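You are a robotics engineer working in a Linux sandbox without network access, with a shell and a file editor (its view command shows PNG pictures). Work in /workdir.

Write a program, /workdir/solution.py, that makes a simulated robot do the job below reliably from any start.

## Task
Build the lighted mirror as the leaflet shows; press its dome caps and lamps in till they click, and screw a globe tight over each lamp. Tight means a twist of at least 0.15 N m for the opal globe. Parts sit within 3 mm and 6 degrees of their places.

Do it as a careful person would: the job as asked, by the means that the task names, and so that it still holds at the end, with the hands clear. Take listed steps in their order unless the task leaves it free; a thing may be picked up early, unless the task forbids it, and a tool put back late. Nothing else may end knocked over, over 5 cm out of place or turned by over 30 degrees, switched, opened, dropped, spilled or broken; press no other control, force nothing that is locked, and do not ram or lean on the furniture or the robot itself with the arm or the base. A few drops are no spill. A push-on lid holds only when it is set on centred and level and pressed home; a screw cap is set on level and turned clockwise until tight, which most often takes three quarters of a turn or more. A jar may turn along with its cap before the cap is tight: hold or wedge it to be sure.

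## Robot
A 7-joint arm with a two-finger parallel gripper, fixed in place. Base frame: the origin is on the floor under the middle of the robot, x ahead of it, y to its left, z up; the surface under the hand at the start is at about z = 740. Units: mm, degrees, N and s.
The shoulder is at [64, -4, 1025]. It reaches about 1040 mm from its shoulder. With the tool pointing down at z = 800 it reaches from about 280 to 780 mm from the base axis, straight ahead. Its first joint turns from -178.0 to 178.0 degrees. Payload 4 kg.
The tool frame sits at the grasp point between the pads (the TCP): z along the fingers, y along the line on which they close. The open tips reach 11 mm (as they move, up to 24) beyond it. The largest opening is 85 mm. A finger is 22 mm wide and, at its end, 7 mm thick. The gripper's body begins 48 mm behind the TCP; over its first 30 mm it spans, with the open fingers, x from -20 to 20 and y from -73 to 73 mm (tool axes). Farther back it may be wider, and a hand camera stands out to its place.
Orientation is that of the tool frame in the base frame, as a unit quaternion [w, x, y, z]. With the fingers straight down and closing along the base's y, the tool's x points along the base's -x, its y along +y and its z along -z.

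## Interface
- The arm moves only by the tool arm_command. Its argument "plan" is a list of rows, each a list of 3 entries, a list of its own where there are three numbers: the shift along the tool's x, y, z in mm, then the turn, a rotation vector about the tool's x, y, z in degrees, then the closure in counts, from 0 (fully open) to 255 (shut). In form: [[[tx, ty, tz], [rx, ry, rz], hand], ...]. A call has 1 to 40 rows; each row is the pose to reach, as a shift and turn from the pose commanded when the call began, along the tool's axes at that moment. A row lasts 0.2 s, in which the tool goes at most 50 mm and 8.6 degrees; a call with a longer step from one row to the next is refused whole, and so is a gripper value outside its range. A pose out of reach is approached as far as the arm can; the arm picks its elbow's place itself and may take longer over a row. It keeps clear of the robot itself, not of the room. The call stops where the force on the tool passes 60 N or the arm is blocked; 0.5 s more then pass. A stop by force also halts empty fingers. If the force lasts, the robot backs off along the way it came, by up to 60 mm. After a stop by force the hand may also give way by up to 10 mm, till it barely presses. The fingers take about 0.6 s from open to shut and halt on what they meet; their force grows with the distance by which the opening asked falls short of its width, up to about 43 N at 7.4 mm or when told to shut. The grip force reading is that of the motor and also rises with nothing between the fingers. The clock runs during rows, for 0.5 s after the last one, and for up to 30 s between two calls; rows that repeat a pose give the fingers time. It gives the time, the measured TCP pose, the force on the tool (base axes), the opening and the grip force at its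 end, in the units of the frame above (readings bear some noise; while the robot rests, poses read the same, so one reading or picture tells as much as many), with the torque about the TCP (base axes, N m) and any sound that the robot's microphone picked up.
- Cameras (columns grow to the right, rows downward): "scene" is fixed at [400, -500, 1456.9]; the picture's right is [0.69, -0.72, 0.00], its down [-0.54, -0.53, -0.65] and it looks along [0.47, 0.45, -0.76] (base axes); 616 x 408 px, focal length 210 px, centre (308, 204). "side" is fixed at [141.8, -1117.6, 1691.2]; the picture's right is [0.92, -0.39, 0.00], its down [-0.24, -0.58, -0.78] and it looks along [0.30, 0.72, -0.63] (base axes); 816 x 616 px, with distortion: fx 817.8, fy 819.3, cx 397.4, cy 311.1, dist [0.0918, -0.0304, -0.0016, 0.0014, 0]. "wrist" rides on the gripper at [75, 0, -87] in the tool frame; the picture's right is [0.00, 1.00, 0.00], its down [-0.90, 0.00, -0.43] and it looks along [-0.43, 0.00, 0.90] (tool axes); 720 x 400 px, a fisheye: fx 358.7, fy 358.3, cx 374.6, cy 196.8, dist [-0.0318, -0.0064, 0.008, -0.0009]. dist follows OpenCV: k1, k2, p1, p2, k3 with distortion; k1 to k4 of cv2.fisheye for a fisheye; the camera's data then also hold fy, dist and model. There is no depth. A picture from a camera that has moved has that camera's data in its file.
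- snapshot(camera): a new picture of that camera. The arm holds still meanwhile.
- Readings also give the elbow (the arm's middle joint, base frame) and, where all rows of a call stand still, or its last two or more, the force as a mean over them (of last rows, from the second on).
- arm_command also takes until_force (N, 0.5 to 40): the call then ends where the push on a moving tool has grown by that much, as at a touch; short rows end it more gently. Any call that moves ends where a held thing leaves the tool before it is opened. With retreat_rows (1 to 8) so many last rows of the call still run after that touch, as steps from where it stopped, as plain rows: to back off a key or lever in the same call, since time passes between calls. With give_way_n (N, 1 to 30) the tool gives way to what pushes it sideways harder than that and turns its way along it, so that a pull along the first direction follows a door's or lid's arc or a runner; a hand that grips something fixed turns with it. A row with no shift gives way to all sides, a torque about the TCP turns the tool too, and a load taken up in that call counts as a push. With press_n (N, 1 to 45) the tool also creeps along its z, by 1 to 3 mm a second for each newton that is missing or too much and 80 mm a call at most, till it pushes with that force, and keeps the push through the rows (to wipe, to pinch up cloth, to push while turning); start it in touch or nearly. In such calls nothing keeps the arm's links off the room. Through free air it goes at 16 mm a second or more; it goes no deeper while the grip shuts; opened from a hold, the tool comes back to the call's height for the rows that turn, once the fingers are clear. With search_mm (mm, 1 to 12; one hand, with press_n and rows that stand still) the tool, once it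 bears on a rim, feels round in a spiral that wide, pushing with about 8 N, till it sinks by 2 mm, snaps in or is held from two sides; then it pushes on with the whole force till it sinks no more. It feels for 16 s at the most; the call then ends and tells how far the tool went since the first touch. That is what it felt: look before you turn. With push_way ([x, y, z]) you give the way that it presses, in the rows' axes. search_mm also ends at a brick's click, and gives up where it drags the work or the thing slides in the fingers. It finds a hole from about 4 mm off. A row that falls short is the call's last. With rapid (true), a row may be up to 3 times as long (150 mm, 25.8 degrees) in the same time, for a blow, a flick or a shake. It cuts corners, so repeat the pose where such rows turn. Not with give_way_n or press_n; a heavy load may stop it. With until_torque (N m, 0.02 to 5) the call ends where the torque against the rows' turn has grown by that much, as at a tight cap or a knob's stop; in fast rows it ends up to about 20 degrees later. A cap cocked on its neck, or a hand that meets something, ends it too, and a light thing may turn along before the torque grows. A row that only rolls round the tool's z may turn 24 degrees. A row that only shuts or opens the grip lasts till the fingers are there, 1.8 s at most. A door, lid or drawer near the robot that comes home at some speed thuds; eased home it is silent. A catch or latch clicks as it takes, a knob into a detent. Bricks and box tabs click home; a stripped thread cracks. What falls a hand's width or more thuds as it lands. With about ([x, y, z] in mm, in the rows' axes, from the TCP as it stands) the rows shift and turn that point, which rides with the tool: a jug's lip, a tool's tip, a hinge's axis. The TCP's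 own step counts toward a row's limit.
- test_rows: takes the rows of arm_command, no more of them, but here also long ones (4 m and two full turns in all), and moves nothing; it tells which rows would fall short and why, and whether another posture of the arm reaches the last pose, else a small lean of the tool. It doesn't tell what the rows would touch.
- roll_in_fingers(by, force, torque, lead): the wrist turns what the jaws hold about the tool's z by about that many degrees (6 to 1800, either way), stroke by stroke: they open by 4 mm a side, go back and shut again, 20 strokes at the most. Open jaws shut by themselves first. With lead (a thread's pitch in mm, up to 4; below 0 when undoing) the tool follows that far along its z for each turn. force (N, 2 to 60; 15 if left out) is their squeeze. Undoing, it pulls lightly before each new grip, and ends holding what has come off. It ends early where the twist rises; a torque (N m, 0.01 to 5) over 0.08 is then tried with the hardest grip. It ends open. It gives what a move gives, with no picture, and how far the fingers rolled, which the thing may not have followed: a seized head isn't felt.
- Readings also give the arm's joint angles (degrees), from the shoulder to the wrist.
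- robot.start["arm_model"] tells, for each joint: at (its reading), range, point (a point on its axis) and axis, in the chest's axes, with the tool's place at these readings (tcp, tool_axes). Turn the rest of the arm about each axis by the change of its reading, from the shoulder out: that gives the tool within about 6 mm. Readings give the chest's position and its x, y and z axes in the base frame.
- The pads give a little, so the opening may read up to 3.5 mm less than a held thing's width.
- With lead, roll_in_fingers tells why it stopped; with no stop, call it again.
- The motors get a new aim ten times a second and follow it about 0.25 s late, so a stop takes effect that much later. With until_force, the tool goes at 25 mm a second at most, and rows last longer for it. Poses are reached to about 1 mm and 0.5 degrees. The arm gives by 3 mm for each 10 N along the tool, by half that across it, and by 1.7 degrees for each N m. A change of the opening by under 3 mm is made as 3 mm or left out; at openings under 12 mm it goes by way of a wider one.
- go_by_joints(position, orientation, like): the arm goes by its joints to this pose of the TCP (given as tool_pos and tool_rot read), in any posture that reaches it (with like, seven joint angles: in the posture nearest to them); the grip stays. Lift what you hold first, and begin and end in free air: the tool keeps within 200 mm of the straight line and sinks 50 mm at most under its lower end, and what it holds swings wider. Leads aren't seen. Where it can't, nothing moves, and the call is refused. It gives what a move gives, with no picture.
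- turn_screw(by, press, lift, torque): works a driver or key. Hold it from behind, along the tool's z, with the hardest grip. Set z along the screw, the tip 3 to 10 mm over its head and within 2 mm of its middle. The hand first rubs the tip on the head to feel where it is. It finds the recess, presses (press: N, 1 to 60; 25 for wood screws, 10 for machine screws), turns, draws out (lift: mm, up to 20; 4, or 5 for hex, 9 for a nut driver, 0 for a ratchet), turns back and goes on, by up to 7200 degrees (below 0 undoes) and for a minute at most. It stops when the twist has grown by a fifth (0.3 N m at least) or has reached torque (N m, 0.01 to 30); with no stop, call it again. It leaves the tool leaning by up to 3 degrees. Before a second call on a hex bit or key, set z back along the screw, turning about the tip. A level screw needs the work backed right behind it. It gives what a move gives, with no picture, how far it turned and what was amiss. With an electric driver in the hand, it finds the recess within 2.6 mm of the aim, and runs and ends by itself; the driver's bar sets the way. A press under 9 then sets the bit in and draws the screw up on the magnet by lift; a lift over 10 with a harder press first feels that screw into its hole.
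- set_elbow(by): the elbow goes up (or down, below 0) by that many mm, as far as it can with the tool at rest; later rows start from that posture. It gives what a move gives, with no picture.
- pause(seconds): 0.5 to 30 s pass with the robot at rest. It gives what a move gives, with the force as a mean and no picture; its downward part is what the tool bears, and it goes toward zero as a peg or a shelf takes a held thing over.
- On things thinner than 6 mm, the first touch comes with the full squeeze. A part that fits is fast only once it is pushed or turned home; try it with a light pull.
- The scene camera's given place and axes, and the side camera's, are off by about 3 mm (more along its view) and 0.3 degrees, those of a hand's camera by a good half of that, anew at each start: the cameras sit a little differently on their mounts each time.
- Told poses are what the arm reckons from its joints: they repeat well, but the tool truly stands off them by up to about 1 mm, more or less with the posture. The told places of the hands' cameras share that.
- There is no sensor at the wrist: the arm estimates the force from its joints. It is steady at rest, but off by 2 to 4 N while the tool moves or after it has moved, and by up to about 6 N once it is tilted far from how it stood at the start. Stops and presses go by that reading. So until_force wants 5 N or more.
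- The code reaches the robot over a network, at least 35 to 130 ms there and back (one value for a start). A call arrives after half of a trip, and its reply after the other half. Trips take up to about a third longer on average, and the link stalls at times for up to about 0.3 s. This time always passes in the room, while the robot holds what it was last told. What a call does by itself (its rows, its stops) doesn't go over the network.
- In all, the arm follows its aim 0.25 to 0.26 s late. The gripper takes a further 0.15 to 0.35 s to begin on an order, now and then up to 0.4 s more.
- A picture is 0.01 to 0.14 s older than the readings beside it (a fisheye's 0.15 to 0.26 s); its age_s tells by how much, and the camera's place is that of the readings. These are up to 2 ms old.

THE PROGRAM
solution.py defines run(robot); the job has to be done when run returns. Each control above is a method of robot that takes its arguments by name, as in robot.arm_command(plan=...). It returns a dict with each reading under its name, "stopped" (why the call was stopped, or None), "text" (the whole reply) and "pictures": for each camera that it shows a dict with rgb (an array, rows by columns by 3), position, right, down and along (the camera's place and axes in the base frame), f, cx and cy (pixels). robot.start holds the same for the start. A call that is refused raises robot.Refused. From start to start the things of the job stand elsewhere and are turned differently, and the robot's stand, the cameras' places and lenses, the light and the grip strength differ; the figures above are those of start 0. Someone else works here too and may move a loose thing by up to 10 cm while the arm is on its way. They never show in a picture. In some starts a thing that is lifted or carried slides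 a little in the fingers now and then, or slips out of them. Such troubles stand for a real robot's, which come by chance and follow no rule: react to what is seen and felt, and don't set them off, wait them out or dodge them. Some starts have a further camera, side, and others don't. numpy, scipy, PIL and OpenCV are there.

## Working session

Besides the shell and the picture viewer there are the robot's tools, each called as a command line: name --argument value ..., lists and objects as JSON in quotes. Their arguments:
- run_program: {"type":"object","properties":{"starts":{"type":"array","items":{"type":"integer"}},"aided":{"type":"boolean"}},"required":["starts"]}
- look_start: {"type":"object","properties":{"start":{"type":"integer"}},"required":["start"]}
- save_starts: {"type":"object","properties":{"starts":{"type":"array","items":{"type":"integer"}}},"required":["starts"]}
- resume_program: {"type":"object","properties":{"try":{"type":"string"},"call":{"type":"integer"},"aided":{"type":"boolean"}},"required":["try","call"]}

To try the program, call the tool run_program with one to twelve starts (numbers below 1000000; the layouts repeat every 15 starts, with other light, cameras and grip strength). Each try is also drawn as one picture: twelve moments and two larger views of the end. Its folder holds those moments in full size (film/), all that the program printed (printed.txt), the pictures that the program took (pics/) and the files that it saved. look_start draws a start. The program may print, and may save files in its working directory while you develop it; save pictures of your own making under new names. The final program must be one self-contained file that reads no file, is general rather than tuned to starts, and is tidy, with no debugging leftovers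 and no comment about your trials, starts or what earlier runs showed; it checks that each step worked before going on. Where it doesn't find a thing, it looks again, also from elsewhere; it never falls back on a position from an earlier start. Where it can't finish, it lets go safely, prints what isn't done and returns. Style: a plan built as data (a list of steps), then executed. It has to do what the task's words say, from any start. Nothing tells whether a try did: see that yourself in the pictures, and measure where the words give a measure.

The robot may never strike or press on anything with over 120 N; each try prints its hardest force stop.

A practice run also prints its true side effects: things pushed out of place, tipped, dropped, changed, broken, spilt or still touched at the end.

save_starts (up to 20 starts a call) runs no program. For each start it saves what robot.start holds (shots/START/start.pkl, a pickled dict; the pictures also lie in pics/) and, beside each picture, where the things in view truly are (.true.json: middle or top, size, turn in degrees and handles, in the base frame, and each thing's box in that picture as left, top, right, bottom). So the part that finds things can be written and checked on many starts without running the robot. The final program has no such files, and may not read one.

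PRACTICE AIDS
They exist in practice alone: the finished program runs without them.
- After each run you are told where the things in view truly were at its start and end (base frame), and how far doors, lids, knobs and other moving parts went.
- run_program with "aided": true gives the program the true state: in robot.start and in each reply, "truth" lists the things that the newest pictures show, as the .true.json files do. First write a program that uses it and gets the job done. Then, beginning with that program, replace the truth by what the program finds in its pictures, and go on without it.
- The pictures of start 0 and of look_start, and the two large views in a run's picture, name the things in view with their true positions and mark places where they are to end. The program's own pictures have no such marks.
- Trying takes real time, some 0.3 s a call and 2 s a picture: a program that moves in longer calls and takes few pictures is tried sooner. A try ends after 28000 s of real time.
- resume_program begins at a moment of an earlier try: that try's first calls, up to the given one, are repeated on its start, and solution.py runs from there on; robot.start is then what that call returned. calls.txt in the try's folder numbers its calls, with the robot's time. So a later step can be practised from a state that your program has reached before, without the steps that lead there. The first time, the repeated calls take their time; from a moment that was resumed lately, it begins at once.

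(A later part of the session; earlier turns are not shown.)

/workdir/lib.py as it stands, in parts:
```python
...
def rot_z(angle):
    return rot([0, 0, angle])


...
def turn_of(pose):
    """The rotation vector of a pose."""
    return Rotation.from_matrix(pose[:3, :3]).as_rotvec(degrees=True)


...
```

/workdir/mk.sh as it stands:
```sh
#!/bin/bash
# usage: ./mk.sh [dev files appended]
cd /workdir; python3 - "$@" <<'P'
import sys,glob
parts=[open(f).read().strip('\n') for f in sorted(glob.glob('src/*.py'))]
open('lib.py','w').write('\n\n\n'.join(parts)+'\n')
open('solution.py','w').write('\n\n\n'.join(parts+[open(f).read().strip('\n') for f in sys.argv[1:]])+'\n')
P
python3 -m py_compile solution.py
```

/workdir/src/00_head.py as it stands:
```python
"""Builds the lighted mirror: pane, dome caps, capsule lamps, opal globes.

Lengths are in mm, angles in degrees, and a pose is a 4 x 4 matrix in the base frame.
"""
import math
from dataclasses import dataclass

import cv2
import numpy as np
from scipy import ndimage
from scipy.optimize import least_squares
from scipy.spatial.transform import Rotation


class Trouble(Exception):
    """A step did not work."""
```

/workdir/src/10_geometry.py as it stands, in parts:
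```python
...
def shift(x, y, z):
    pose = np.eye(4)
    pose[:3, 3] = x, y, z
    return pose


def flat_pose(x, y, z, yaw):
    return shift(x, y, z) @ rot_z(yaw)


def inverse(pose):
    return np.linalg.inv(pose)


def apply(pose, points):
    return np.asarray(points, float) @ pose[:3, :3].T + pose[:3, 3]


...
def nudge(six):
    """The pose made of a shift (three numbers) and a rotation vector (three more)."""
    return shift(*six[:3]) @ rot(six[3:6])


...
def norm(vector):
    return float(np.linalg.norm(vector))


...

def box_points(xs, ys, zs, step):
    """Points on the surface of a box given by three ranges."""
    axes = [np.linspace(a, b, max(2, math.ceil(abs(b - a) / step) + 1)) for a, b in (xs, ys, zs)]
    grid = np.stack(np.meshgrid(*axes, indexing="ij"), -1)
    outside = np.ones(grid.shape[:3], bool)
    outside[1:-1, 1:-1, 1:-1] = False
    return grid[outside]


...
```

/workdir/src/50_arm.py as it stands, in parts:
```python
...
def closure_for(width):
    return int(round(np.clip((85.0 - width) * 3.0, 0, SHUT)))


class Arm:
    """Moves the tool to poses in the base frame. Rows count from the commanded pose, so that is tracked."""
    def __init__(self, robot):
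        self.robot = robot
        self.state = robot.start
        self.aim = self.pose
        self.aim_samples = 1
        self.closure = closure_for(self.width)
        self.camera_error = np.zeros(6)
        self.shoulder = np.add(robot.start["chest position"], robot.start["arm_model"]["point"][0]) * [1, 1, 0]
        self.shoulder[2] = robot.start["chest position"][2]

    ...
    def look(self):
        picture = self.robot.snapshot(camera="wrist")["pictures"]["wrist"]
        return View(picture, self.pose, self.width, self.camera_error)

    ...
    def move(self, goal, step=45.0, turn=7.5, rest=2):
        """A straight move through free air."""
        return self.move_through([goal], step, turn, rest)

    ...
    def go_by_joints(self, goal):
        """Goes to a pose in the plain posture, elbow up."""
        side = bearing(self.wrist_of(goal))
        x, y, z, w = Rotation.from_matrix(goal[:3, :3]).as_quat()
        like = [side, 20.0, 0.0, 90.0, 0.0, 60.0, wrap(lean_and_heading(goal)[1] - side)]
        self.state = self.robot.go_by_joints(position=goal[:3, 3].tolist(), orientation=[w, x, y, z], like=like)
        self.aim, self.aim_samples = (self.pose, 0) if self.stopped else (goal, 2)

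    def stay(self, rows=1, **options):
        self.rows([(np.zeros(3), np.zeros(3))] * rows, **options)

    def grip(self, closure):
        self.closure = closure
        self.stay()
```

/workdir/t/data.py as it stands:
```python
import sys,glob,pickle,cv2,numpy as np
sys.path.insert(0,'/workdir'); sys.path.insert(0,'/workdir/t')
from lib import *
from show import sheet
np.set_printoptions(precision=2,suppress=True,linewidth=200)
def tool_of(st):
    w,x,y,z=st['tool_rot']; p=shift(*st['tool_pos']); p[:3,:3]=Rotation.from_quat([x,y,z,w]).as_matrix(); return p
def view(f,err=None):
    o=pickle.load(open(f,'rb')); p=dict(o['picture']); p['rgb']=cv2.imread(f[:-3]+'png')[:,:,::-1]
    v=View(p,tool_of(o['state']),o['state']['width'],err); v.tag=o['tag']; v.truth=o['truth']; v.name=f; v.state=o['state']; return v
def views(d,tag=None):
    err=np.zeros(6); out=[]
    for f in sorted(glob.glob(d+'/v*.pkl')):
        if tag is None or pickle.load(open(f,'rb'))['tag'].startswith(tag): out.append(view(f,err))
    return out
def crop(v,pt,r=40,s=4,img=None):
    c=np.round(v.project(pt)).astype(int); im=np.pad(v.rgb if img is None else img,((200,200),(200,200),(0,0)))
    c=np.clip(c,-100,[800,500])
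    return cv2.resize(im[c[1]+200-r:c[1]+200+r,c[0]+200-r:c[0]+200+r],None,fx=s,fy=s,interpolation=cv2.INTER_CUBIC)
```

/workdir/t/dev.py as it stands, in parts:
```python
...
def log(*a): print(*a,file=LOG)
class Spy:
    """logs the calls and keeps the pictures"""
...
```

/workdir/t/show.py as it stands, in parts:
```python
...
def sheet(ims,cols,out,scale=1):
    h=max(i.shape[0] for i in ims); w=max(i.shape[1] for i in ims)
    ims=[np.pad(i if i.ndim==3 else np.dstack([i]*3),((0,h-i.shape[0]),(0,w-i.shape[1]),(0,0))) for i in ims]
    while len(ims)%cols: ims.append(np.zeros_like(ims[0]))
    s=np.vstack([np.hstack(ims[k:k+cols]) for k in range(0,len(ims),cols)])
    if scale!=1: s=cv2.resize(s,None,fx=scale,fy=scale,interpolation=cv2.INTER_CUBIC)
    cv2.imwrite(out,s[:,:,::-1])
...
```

View /workdir/v/a.png

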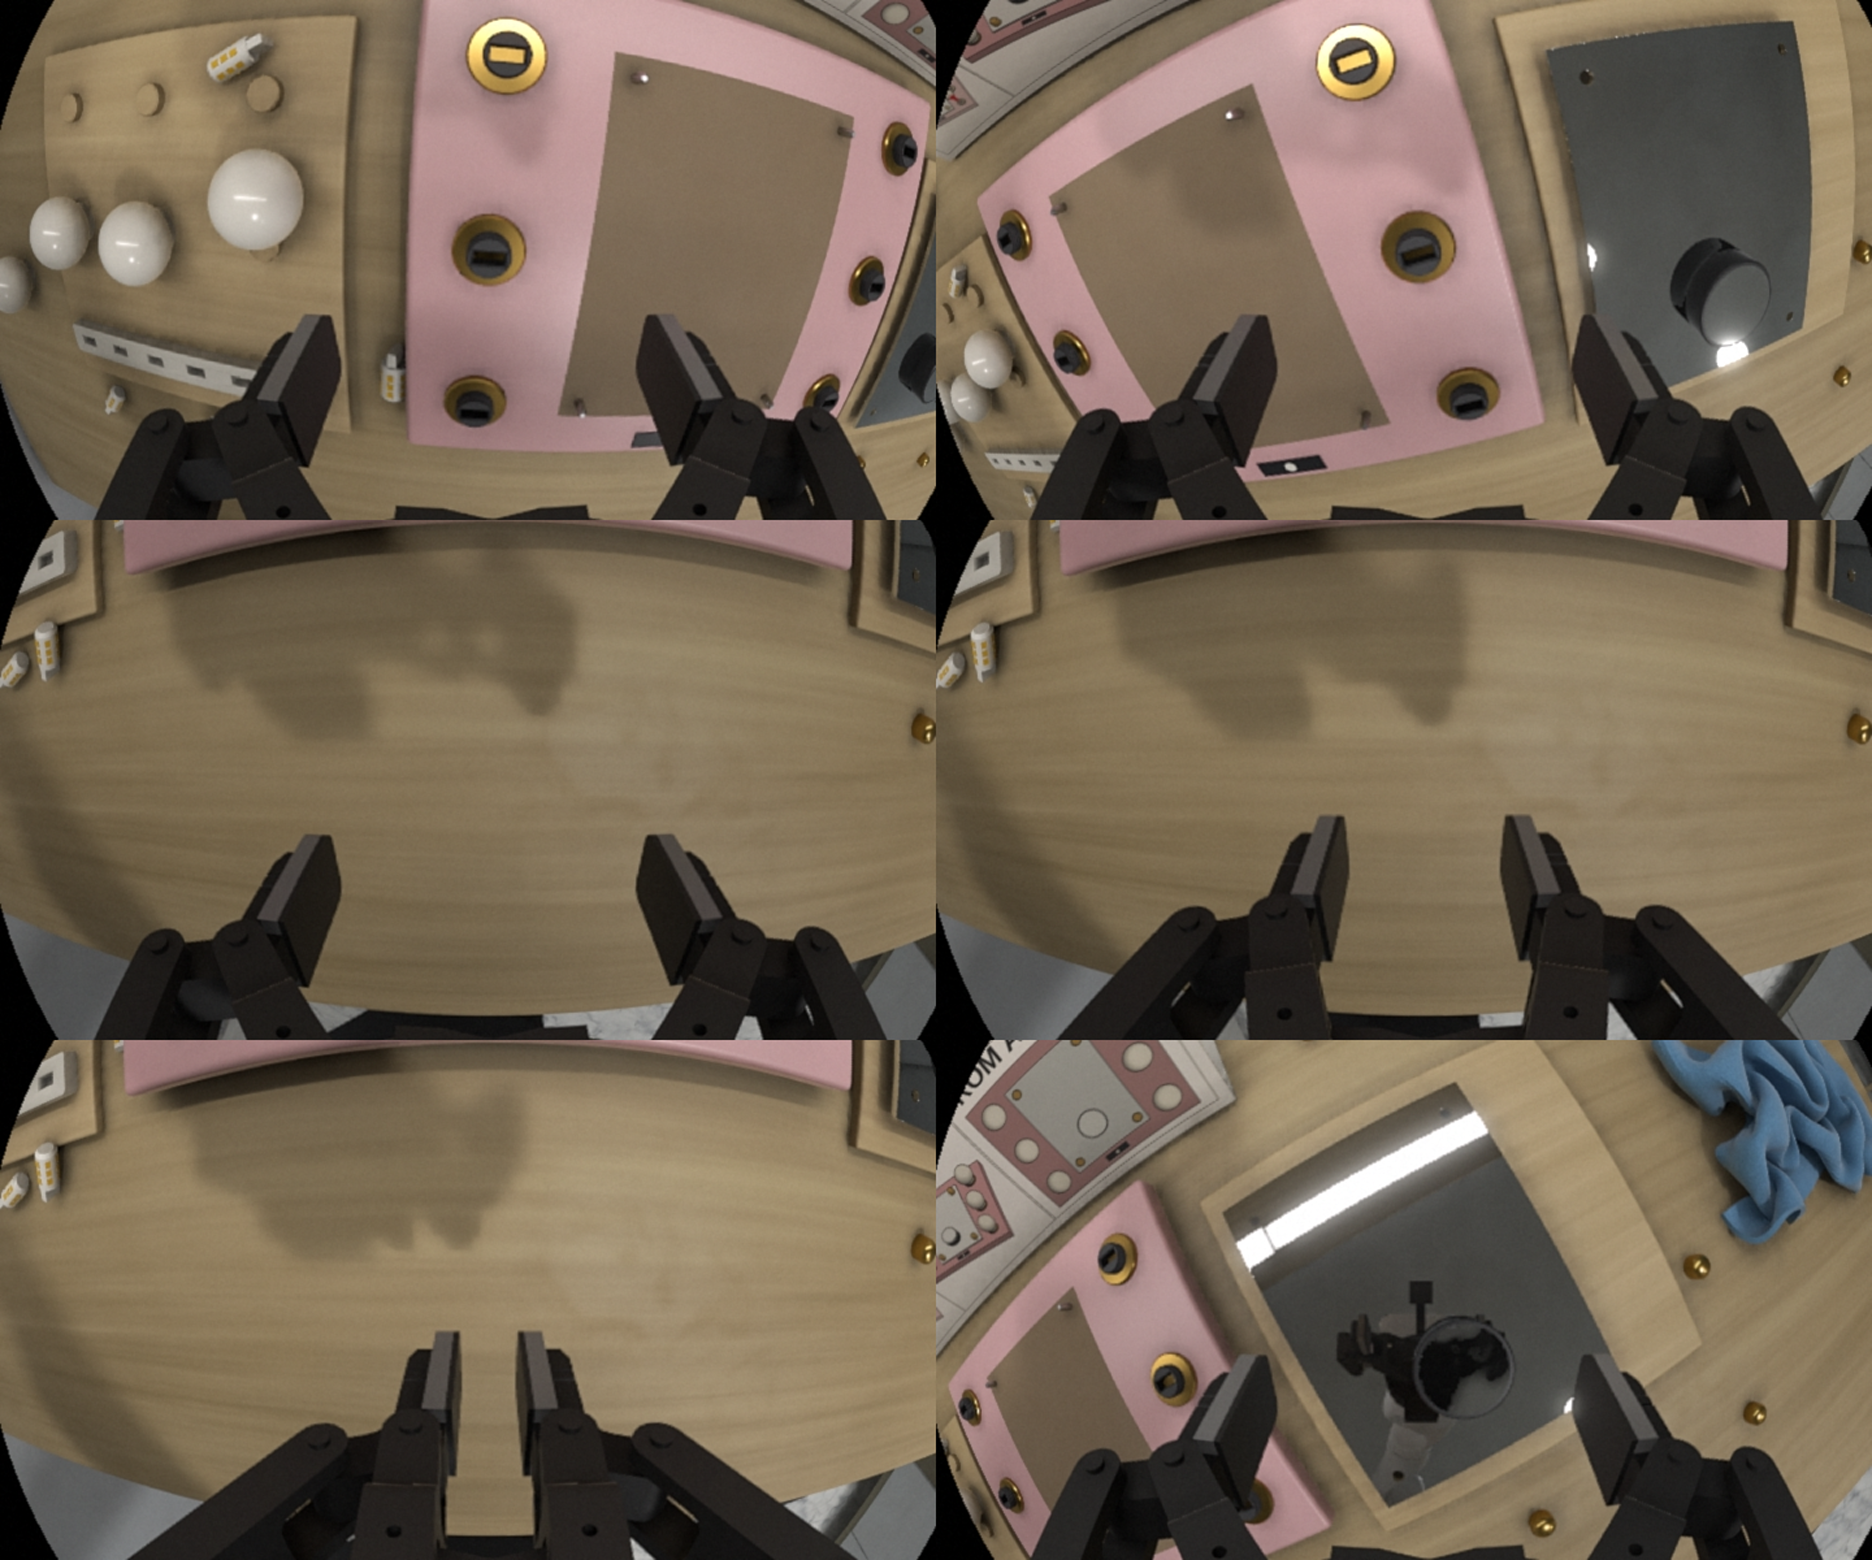

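```bash
cd /workdir
cat > src/20_camera.py <<'P'
# ---------------------------------------------------------------- the hand's camera

class Camera:
    """What all pictures share: how the camera sits off its told place, and the colour of the wood."""

    def __init__(self):
        self.error = np.eye(4)
        self.wood = np.zeros(2, np.float32)


class View:
    """A fisheye picture with the place of the hand that took it."""

    def __init__(self, camera, picture, tool, width):
        self.camera, self.tool, self.width = camera, tool, width
        self.rgb = np.ascontiguousarray(picture["rgb"])
        u, _, vt = np.linalg.svd(np.column_stack([picture[k] for k in ("right", "down", "along")]))
        self.told = shift(*picture["position"])
        self.told[:3, :3] = u @ vt
        self.focal = np.array([picture["f"], picture["fy"]])
        self.centre = np.array([picture["cx"], picture["cy"]])
        self.distortion = picture["dist"]

    @property
    def pose(self):
        return self.told @ self.camera.error

    @property
    def eye(self):
        return self.pose[:3, 3]

    def project(self, points):
        pose, k = self.pose, self.distortion
        local = (np.asarray(points, float) - pose[:3, 3]) @ pose[:3, :3]
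        radius = np.hypot(local[..., 0], local[..., 1]) + 1e-9
        angle = np.arctan2(radius, local[..., 2])
        square = np.minimum(angle, 1.3) ** 2
        bent = angle * (1 + square * (k[0] + square * (k[1] + square * (k[2] + square * k[3]))))
        return local[..., :2] * (bent / radius)[..., None] * self.focal + self.centre

    @cached_property
    def colour(self):
        """Red and blue against green, as logarithms: shade and exposure drop out."""
        logs = np.log(cv2.GaussianBlur(self.rgb.astype(np.float32), (0, 0), 0.6) + 4)
        return logs[..., ::2] - logs[..., 1:2]

    @property
    def tint(self):
        return self.colour - self.camera.wood

    @cached_property
    def clear(self):
        """1 where the picture shows the room, 0 on the fingers and outside the lens."""
        height, width = self.rgb.shape[:2]
        rows, columns = np.mgrid[:height, :width]
        mask = (np.hypot(columns - self.centre[0], rows - self.centre[1]) < LENS_RADIUS * self.focal[0]).astype(np.uint8)
        for piece in finger_pieces(self.width):
            self.paint(mask, apply(self.tool, piece), 0, margin=2)
        mask[[0, 1, -2, -1]] = mask[:, [0, 1, -2, -1]] = 0
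        return mask

    def paint(self, image, points, value, margin=0):
        """Fills the outline of a small convex body."""
        hull = np.round(cv2.convexHull(self.project(points).astype(np.float32))).astype(np.int32)
        cv2.fillConvexPoly(image, hull, value)
        if margin:
            cv2.polylines(image, [hull], True, value, 2 * margin)


def sample(image, pixels):
    """The image at pixels (rows by columns by 2), 0 outside it."""
    return cv2.remap(image, pixels.astype(np.float32), None, cv2.INTER_LINEAR)


def wood_colour(views):
    """The commonest warm colour of these pictures."""
    colours = np.concatenate([v.colour[(v.clear > 0) & (v.rgb[..., 1] > 50)][::7] for v in views])
    colours = colours[colours[:, 0] - colours[:, 1] > 0.25]
    if len(colours) < 500:
        raise Trouble("no table in sight")
    wood = np.median(colours, 0)
    return np.median(colours[np.abs(colours - wood).max(1) < 0.1], 0)
P
cat > src/15_hand.py <<'P'
# ---------------------------------------------------------------- the hand's shape (tool axes)

def tip_of(width):
    """How far the finger tips reach beyond the TCP."""
    return 24.2 - 57.15 * (1 - math.cos(math.asin((width / 2 - 5.3) / 57.15)))


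def both_sides(pieces):
    return [piece * [1, side, 1] for piece in pieces for side in (1, -1)]


def pads(width):
    inner, tip = width / 2, tip_of(width)
    return both_sides([box((-PAD_HALF, PAD_HALF), (inner, inner + PAD_THICK), (tip - PAD_LENGTH, tip))])


def finger_pieces(width):
    """The fingers as convex pieces, each given by its corners."""
    inner, tip = width / 2, tip_of(width)

    def prism(half, *corners):
        return np.array([(x, y, z) for x in (-half, half) for y, z in corners])

    return pads(width) + both_sides([
        prism(8, (inner + 7, tip - 9), (inner + 12, tip - 15), (inner + 16, tip - 40), (inner + 7, tip - 40)),
        prism(14, (inner + 1, tip - 38), (inner + 27, tip - 44), (inner + 32, tip - 52), (69, -88), (56, -90),
              (inner + 1, tip - 52)),
        prism(20, (inner + 1, tip - 49), (inner + 14, tip - 49), (21, -80), (6, -76))])
P
python3 - <<'P'
s=open('src/00_head.py').read()
s=s.replace("from dataclasses import dataclass\n","from dataclasses import dataclass\nfrom functools import cached_property\n")
open('src/00_head.py','w').write(s)
s=open('src/10_geometry.py').read()
i=s.index('def box_points')
s=s[:i]+'''def box(xs, ys, zs):
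    """The corners of a box given by three ranges."""
    return np.array([(x, y, z) for x in xs for y in ys for z in zs], float)


def turned_shape(*rings, count=24):
    """Points on a body of revolution about z, given as (radius, z) pairs."""
    angles = np.arange(count) * 2 * np.pi / count
    return np.array([(r * math.cos(a), r * math.sin(a), z) for r, z in rings for a in angles])
'''
open('src/10_geometry.py','w').write(s)
s=open('t/data.py').read()
s=s.replace("View(p,tool_of(o['state']),o['state']['width'],err)","View(err or Camera(),p,tool_of(o['state']),o['state']['width'])").replace("err=np.zeros(6); out","err=Camera(); out")
s+='''
def overlay(v,pts,s=2,col=(0,255,0),im=None):
    if im is None: im=cv2.resize(v.rgb,None,fx=s,fy=s,interpolation=cv2.INTER_CUBIC)
    for p in pts: cv2.circle(im,tuple(np.round(((p+.5)*s-.5)*16).astype(int)),12,col,-1,cv2.LINE_AA,4)
    return im
def true_frame(v):
    fr=[t for t in v.truth if 'frame' in t['name']][0]; return flat_pose(fr['centre'][0],fr['centre'][1],740,fr['yaw']+90)
'''
open('t/data.py','w').write(s)
P
cat > src/05_sizes.py <<'P'
# ---------------------------------------------------------------- sizes

UPPER_ARM, FOREARM, WRIST_TO_TCP = 420.8, 314.3, 309.5
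PAD_HALF, PAD_THICK, PAD_LENGTH = 11.0, 7.0, 37.5
LENS_RADIUS = 1.0
P
cat > src/25_fitting.py <<'P'
# ---------------------------------------------------------------- fitting shapes to pictures

RED, BLUE = 0, 2


@dataclass
class Edged:
    """A convex piece whose outline shows as a step in one colour: inside brighter (1), darker (-1) or either (0)."""
    points: np.ndarray
    channel: int
    sign: int
    straight: bool = True


def outline(view, points, straight):
    """Points on the outline of a convex body under the camera, and its outward direction in the picture."""
    rays = points - view.eye
    corners = points[cv2.convexHull((rays[:, :2] / -rays[:, 2:]).astype(np.float32), returnPoints=False)[:, 0]]
    sides = np.roll(corners, -1, 0) - corners
    lengths = np.linalg.norm(sides, axis=1)
    counts = np.maximum(1, np.round(lengths / 2).astype(int)) if straight else (lengths < 5).astype(int)
    side = np.repeat(np.arange(len(corners)), counts)
    share = np.concatenate([(np.arange(n) + 0.5) / max(n, 1) for n in counts])
    marks = corners[side] + sides[side] * share[:, None]
    along = view.project(marks + 0.01 * sides[side]) - view.project(marks)
    return marks, along[:, ::-1] * [-1, 1] / (np.linalg.norm(along, axis=1, keepdims=True) + 1e-12)


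def find_edges(view, piece, pose, reach):
    """Looks across the outline for its step. Gives the marks that found one, where, their normals, and how many looked."""
    marks, normals = outline(view, apply(pose, piece.points), piece.straight)
    offsets = np.arange(-reach - 2, reach + 2.1, 0.5)
    pixels = view.project(marks)[:, None] + offsets[:, None] * normals[:, None]
    clear = view.clear if piece.channel == BLUE or piece.sign == 0 else np.ones_like(view.clear)
    seen = sample(clear, pixels).min(1) > 0
    profile = sample(view.rgb[..., piece.channel].astype(np.float32), pixels)
    step = -ndimage.gaussian_filter1d(profile, 1.6, order=1) / (np.median(profile, 1, keepdims=True) + 20)
    step = step * piece.sign if piece.sign else np.abs(step)
    best = (step * (1 - 0.4 * (offsets / offsets[-1]) ** 2))[:, 2:-2].argmax(1) + 2
    before, peak, after = (step[np.arange(len(marks)), best + i] for i in (-1, 0, 1))
    good = seen & (peak > 0.018) & (peak >= before) & (peak >= after)
    offset = offsets[best] + 0.25 * (after - before) / np.maximum(2 * peak - before - after, 1e-9)
    found = view.project(marks) + offset[:, None] * normals
    return apply(inverse(pose), marks[good]), found[good], normals[good], int(seen.sum())


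def fit_edges(views, pieces, guess, slack, reaches=(6, 3, 2)):
    """The pose that lays the pieces' outlines on the pictures, and the share of outline that then fits.

    slack tells how far the thing may be from the guess, along and about its own axes.
    """
    six = np.zeros(6)
    for reach in reaches:
        edges = []
        for view in views:
            marks, found, normals, looked = zip(*(find_edges(view, p, guess @ nudge(six), reach) for p in pieces))
            edges.append((view, np.concatenate(marks), np.concatenate(found), np.concatenate(normals), sum(looked)))

        def misses(values):
            pose = guess @ nudge(values)
            return np.concatenate([((view.project(apply(pose, marks)) - found) * normals).sum(1)
                                   for view, marks, found, normals, _ in edges])

        def costs(values):
            miss = misses(values)
            return np.concatenate([miss / np.sqrt(1 + (3 * miss / reach) ** 2), values / slack])

        six = least_squares(costs, six, x_scale=slack, max_nfev=12).x
    return guess @ nudge(six), np.sum(np.abs(misses(six)) < 1) / max(sum(e[4] for e in edges), 60)
P
./mk.sh; python3 - <<'P'
from t.data import *
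vs=views('runs/008_start5','pads'); ims=[]
for v in vs:
    im=cv2.resize(v.rgb,None,fx=3,fy=3,interpolation=cv2.INTER_CUBIC)
    for k,p in enumerate(finger_pieces(v.width)):
        m,n=outline(v,apply(v.tool,p),True); overlay(v,v.project(m),3,[(0,255,0),(255,0,0),(0,255,255),(255,255,0)][k//2],im)
    ims.append(im[650:,150:2100])
sheet(ims,1,'v/a.png')
P
```

```text
(no output)
```

View /workdir/v/a.png

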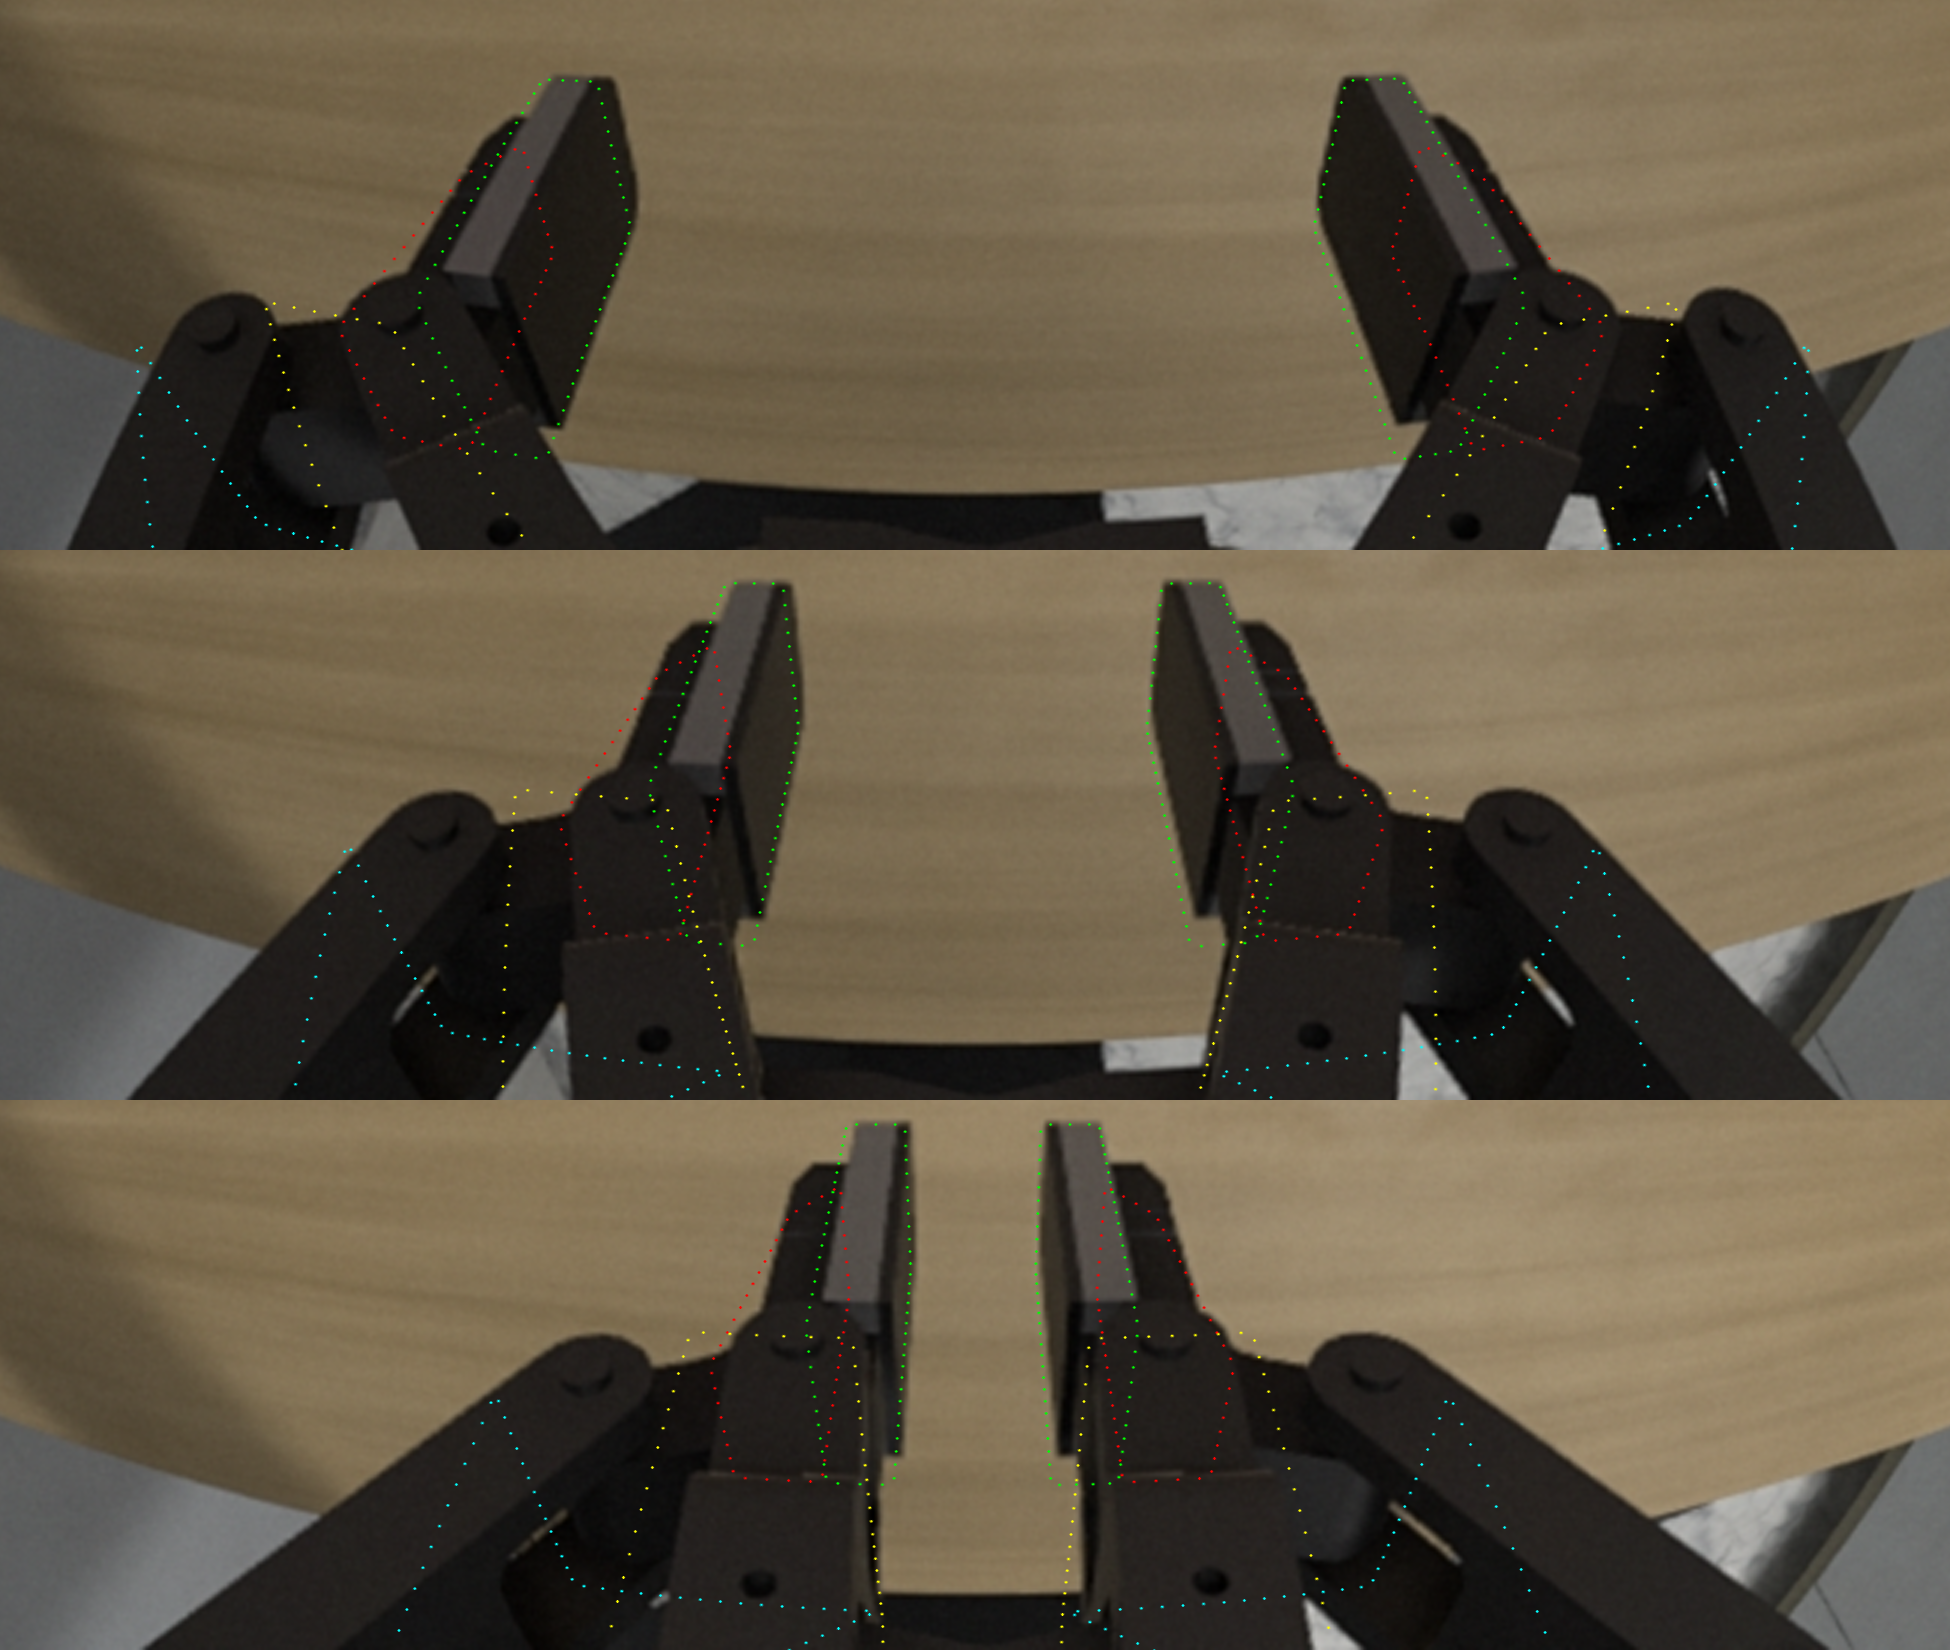

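```bash
cd /workdir && python3 - <<'P'
from t.data import *
vs=views('runs/008_start5','pads'); print([v.width for v in vs])
F={'pin1':[(403,313,1563,312),(632,253,1327,252),(797,240,1163,240)],
'pin2':[(215,333,1738,330),(435,283,1527,280),(585,278,1375,277)],
'backtip':[(512,117,1446,116),(695,74,1261,73),(813,65,1145,65)],
'backsh':[(487,140,1472,139),(668,95,1288,94),(793,87,1166,86)],
'backlow':[(410,270,1550,268),(620,218,1338,217),(762,208,1197,207)],
'padtipin':[(613,79,1345,78),(792,35,1163,33),(911,25,1045,24)],
'padtipout':[(555,77,1404,75),(735,33,1222,31),(855,24,1102,23)],
'padfar':[(638,210,1319,208),(803,165,1150,163),(915,155,1040,154)],
'padend':[(562,428,1397,424),(765,367,1197,366),(902,355,1059,354)],
'padendnear':[(443,270,1517,268),(668,215,1290,213),(823,201,1137,200)]}
for k,ps in F.items():
    def r(p):
        o=[]
        for v,q in zip(vs,ps):
            for s,xy in((-1,q[:2]),(1,q[2:])):
                o+=list(v.project(apply(v.tool,[p[0],s*(p[1]+v.width/2)+p[3],p[2]+tip_of(v.width)]))-((np.array(xy)+[150,650]+.5)/3-.5))
        return o
    s=least_squares(r,[0,5,-20,0]); print(k,s.x,np.std(s.fun).round(2))
P
cat > t/c3.py <<'P'
def run(robot):
    robot=Spy(robot); a=Arm(robot)
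    R=np.eye(4); x=np.array([.3,.72,-.63]); x/=norm(x); z=np.array([-.24,-.58,-.78]); z-=x*(x@z); z/=norm(z)
    R[:3,:3]=np.column_stack([x,np.cross(z,x),z])
    g=shift(*(np.array([141.8,-1117.6,1691.2])+x*640+z*60))@R
    a.go_by_joints(g)
    for w in (85,45,16):
        a.grip(closure_for(w)); a.stay(1); robot.snapshot(camera='side')
    a.move(g@rot_z(80)); robot.snapshot(camera='side')
P
sed -i 's/return View(picture, self.pose, self.width, self.camera_error)/return View(self.camera, picture, self.pose, self.width)/; s/self.camera_error = np.zeros(6)/self.camera = Camera()/' src/50_arm.py; ./mk.sh t/dev.py t/c3.py
```

```text
[85.1, 45.1, 16.3]
pin1 [ 11.79   8.23 -40.41   0.95] 0.8
pin2 [ 11.89  26.31 -47.09   0.85] 0.41
backtip [ 6.96 11.73 -2.78  0.84] 0.53
backsh [ 6.36 13.91 -6.7   0.88] 0.41
backlow [  6.8   13.57 -29.88   0.88] 0.45
padtipin [9.36 0.09 2.8  0.78] 0.35
padtipout [10.46  6.89  1.16  0.86] 0.35
padfar [-9.87  0.11  1.92  0.7 ] 0.46
padend [-10.8    0.25 -33.27   0.97] 0.31
padendnear [ 10.92   6.71 -33.52   0.87] 0.66
```

run_program --starts '[0]'

```text
start 0: the program crashed; ended at 0 s after 1 calls; force stops 0; side effects: none; picture: runs/009_start0/film.png
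truly, at the start (base frame, mm): mirror frame middle [619.0, -105.0, 757.0], turned -90.0 degrees; mirror pane middle [595.0, -370.0, 767.0], turned -90.0 degrees; dome cap middle [686.0, -543.0, 747.0], turned -87.0 degrees; dome cap middle [765.0, -417.0, 747.0], turned 152.0 degrees; dome cap middle [421.0, -501.0, 747.0], turned -66.0 degrees; dome cap middle [820.0, -344.0, 747.0], turned -104.0 degrees; capsule lamp middle [766.0, 193.0, 747.0], turned 166.0 degrees; capsule lamp middle [622.0, 338.0, 747.0], turned 171.0 degrees; capsule lamp middle [692.0, 329.0, 747.0], turned -45.0 degrees; capsule lamp middle [451.0, -26.0, 747.0], turned 151.0 degrees; capsule lamp middle [757.0, 244.0, 747.0], turned -69.0 degrees; capsule lamp middle [497.0, 313.0, 755.0], turned -33.0 degrees; opal globe middle [612.0, 272.0, 771.0], turned -90.0 degrees; opal globe middle [613.0, 198.0, 771.0], turned -90.0 degrees; opal globe middle [437.0, 80.0, 763.0], turned 170.0 degrees; opal globe middle [583.0, 119.0, 771.0], turned -146.0 degrees
truly, at the end (base frame, mm): mirror frame middle [619.0, -105.0, 757.0], turned -90.0 degrees; mirror pane middle [595.0, -370.0, 767.0], turned -90.0 degrees; dome cap middle [686.0, -543.0, 747.0], turned -87.0 degrees; dome cap middle [765.0, -417.0, 747.0], turned 152.0 degrees; dome cap middle [421.0, -501.0, 747.0], turned -66.0 degrees; dome cap middle [820.0, -344.0, 747.0], turned -104.0 degrees; capsule lamp middle [766.0, 193.0, 747.0], turned 166.0 degrees; capsule lamp middle [622.0, 338.0, 747.0], turned 171.0 degrees; capsule lamp middle [692.0, 329.0, 747.0], turned -45.0 degrees; capsule lamp middle [451.0, -26.0, 747.0], turned 151.0 degrees; capsule lamp middle [757.0, 244.0, 747.0], turned -69.0 degrees; capsule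 lamp middle [497.0, 313.0, 755.0], turned -33.0 degrees; opal globe middle [612.0, 272.0, 771.0], turned -90.0 degrees; opal globe middle [613.0, 198.0, 771.0], turned -90.0 degrees; opal globe middle [437.0, 80.0, 763.0], turned 170.0 degrees; opal globe middle [583.0, 119.0, 771.0], turned -146.0 degrees
Traceback (most recent call last):
  File "solution.py", line 516, in run
    a.go_by_joints(g)
    ~~~~~~~~~~~~~~^^^
  File "solution.py", line 471, in go_by_joints
    self.state = self.robot.go_by_joints(position=goal[:3, 3].tolist(), orientation=[w, x, y, z], like=like)
                 ~~~~~~~~~~~~~~~~~~~~~~~^^^^^^^^^^^^^^^^^^^^^^^^^^^^^^^^^^^^^^^^^^^^^^^^^^^^^^^^^^^^^^^^^^^^
  File "solution.py", line 492, in f
    o=getattr(s.r,name)(**k)
Refused: it found no way there; nothing moved
```

```bash
cd /workdir && python3 - <<'P'
s=open('src/15_hand.py').read()
i=s.index('    return pads(width) + both_sides([')
s=s[:i]+'''    knuckle = 62 + width * 0.08, -64 - width * 0.28
    return pads(width) + both_sides([
        prism(7.5, (inner + 7, tip - 3), (inner + 12, tip - 3), (inner + 14.5, tip - 7), (inner + 30, tip - 43),
              (inner + 7, tip - 43)),
        prism(14, (inner + 2, tip - 35), (inner + 14, tip - 35), (inner + 30, tip - 41), (inner + 33, tip - 47),
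              knuckle, (inner + 2, tip - 55)),
        prism(20, (inner + 1, tip - 50), (inner + 15, tip - 50), (knuckle[0] - 8, knuckle[1] - 12), (6, -90))])
'''
open('src/15_hand.py','w').write(s)
P
sed -i 's/11.0, 7.0, 37.5/11.0, 7.0, 33.5/' src/05_sizes.py; ./mk.sh; cat > t/f1.py <<'P'
from t.data import *
def frame_shape(q):
    L,W,r,pl,pw,pz,rr,rz,sx,sy=q
    body=np.vstack([box((-W+a,W-a),(-L+a,L-a),(z,)) for a,z in((r,0),(.3*r,.3*r),(0,r),(0,22-r),(.3*r,22-.3*r),(r,22))])
    return [Edged(body,BLUE,1),Edged(box((-pl,pl),(-pw,pw),(pz,)),BLUE,-1)]+[Edged(turned_shape((rr,22),(rr,rz),(9.5,34),count=48)+[x,y,0],BLUE,-1,False) for x in(-sx,0,sx) for y in(-sy,sy)]
q0=np.array([150,120,2,90,70,22,16,24,83,115.])
def calib(v):
    T,fit=fit_edges([v],[Edged(p,RED,-1) for p in pads(v.width)],v.tool,np.array([3,3,3,.1,.1,.1]),(12,6,3,2))
    return inverse(v.told)@v.tool@inverse(T)@v.pose,fit,inverse(v.tool)@T
if __name__=='__main__':
  for d in('008_start5','008_start7','008_start14'):
    vs=views('runs/'+d); print(d)
    for v in [vs[0],vs[4]]+[v for v in vs if v.tag=='pads']:
        E,fit,T=calib(v); print('  ',v.tag,v.width,T[:3,3],turn_of(T),fit.round(2))
    vs[0].camera.error=calib([v for v in vs if v.tag=='pads'][0])[0]
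    for v in [vs[5]]+[v for v in vs if v.tag=='frame']:
        F=true_frame(v); P,fit=fit_edges([v],frame_shape(q0),F,np.array([5,5,5,.5,.5,2]),(8,4,2)); D=inverse(F)@P
        print('  frame',v.tag,D[:3,3],turn_of(D),fit.round(2))
P
python3 -m t.f1
```

```text
008_start5
   first 85.1 [0.46 0.8  2.69] [0.01 0.   0.  ] 0.48
   survey 85.1 [1.05 0.46 3.06] [0.01 0.   0.  ] 0.38
   pads 85.1 [0.6  0.88 2.92] [-0.   -0.    0.01] 0.44
   pads 45.1 [ 0.76  0.78 -0.78] [ 0.01 -0.   -0.01] 0.39
   pads 16.3 [ 0.38  0.67 -0.13] [ 0.01  0.   -0.  ] 0.5
  frame survey [ 0.46  2.29 -2.81] [0.06 0.57 0.37] 0.89
  frame frame [-0.58  0.43 -2.14] [ 0.19 -0.    0.27] 0.83
  frame frame [-0.11  1.85 -1.36] [ 0.32 -0.05  0.34] 0.85
008_start7
   first 85.1 [ 0.61  1.16 -2.67] [-0.01  0.    0.01] 0.35
   survey 85.1 [ 0.94  0.9  -2.34] [0. 0. 0.] 0.36
   pads 85.1 [ 0.14  1.4  -3.  ] [ 0.01  0.   -0.01] 0.38
   pads 45.1 [ 0.91  1.15 -1.22] [-0.01  0.    0.  ] 0.41
   pads 16.3 [-1.02  1.18 -1.98] [ 0. -0.  0.] 0.58
  frame survey [ 1.75  0.18 -4.06] [-0.13  0.4  -0.4 ] 0.86
  frame frame [ 0.81 -0.37 -2.8 ] [-0.16 -0.03 -0.29] 0.82
  frame frame [ 1.06  0.86 -3.07] [-0.13 -0.09 -0.19] 0.83
008_start14
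   first 85.2 [0.25 0.81 2.34] [-0.01  0.01  0.01] 0.4
   survey 85.2 [0.13 0.56 1.89] [-0.02  0.    0.01] 0.4
   pads 85.2 [0.03 0.53 0.15] [0. 0. 0.] 0.38
   pads 45.2 [-0.67  0.32 -0.38] [-0. -0.  0.] 0.36
   pads 16.0 [ 0.38  0.47 -2.37] [-0. -0. -0.] 0.5
  frame survey [ 1.46 -0.62 -4.27] [-0.14  0.3  -0.31] 0.85
  frame frame [ 0.37 -0.77 -2.89] [-0.1  -0.07 -0.25] 0.83
  frame frame [-0.21  0.62 -3.22] [-0.04 -0.07 -0.15] 0.85
```

```bash
cd /workdir && cat > t/f2.py <<'P'
from t.data import *
def rubber(w,t=1.3,h=0,L=33.5,X=11): return [Edged(p,RED,-1) for p in both_sides([box((-X,X),(w/2+h,w/2+t),(tip_of(w)-L,tip_of(w)))])]
ims=[]
for d in('008_start5','008_start7','008_start14'):
    vs=views('runs/'+d); print(d)
    for v in [vs[0],vs[4]]+[v for v in vs if v.tag=='pads']:
        T,fit=fit_edges([v],rubber(v.width),v.tool,np.array([3,3,3,.1,.1,.1]),(8,4,2,2)); D=inverse(v.tool)@T
        print('  ',v.tag,v.width,D[:3,3],fit.round(2))
        if v.tag=='pads' and v.width>40:
            im=cv2.resize(np.clip(v.rgb*1.6,0,255).astype(np.uint8),None,fx=6,fy=6,interpolation=cv2.INTER_CUBIC)
            for p in rubber(v.width):
                m,n=outline(v,apply(T,p.points),True); overlay(v,v.project(m),6,(0,255,0),im)
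                overlay(v,find_edges(v,p,T,2)[1],6,(255,0,0),im)
            c=(v.project(apply(v.tool,[0,v.width/2+3,tip_of(v.width)-16]))*6).astype(int)
            ims.append(im[c[1]-420:c[1]+420,c[0]-160:c[0]+160])
sheet(ims,6,'v/a.png')
P
python3 -m t.f2
```

```text
008_start5
   first 85.1 [ 0.54  0.81 -0.39] 0.72
   survey 85.1 [ 1.12  0.5  -0.06] 0.72
   pads 85.1 [ 0.73  0.9  -0.34] 0.77
   pads 45.1 [ 0.99  0.8  -1.07] 0.8
   pads 16.3 [ 1.5   0.74 -1.22] 0.85
008_start7
   first 85.1 [ 0.79  1.17 -0.71] 0.65
   survey 85.1 [ 1.09  0.93 -0.52] 0.69
   pads 85.1 [ 0.84  1.16 -0.82] 0.63
   pads 45.1 [ 1.13  1.18 -5.37] 0.78
   pads 16.3 [ 1.65  1.19 -5.23] 0.88
008_start14
   first 85.2 [ 0.35  0.82 -1.78] 0.78
   survey 85.2 [ 0.23  0.58 -2.06] 0.77
   pads 85.2 [ 0.19  0.53 -1.9 ] 0.76
   pads 45.2 [ 0.51  0.51 -2.47] 0.8
   pads 16.0 [ 2.13  0.49 -3.95] 0.86
```

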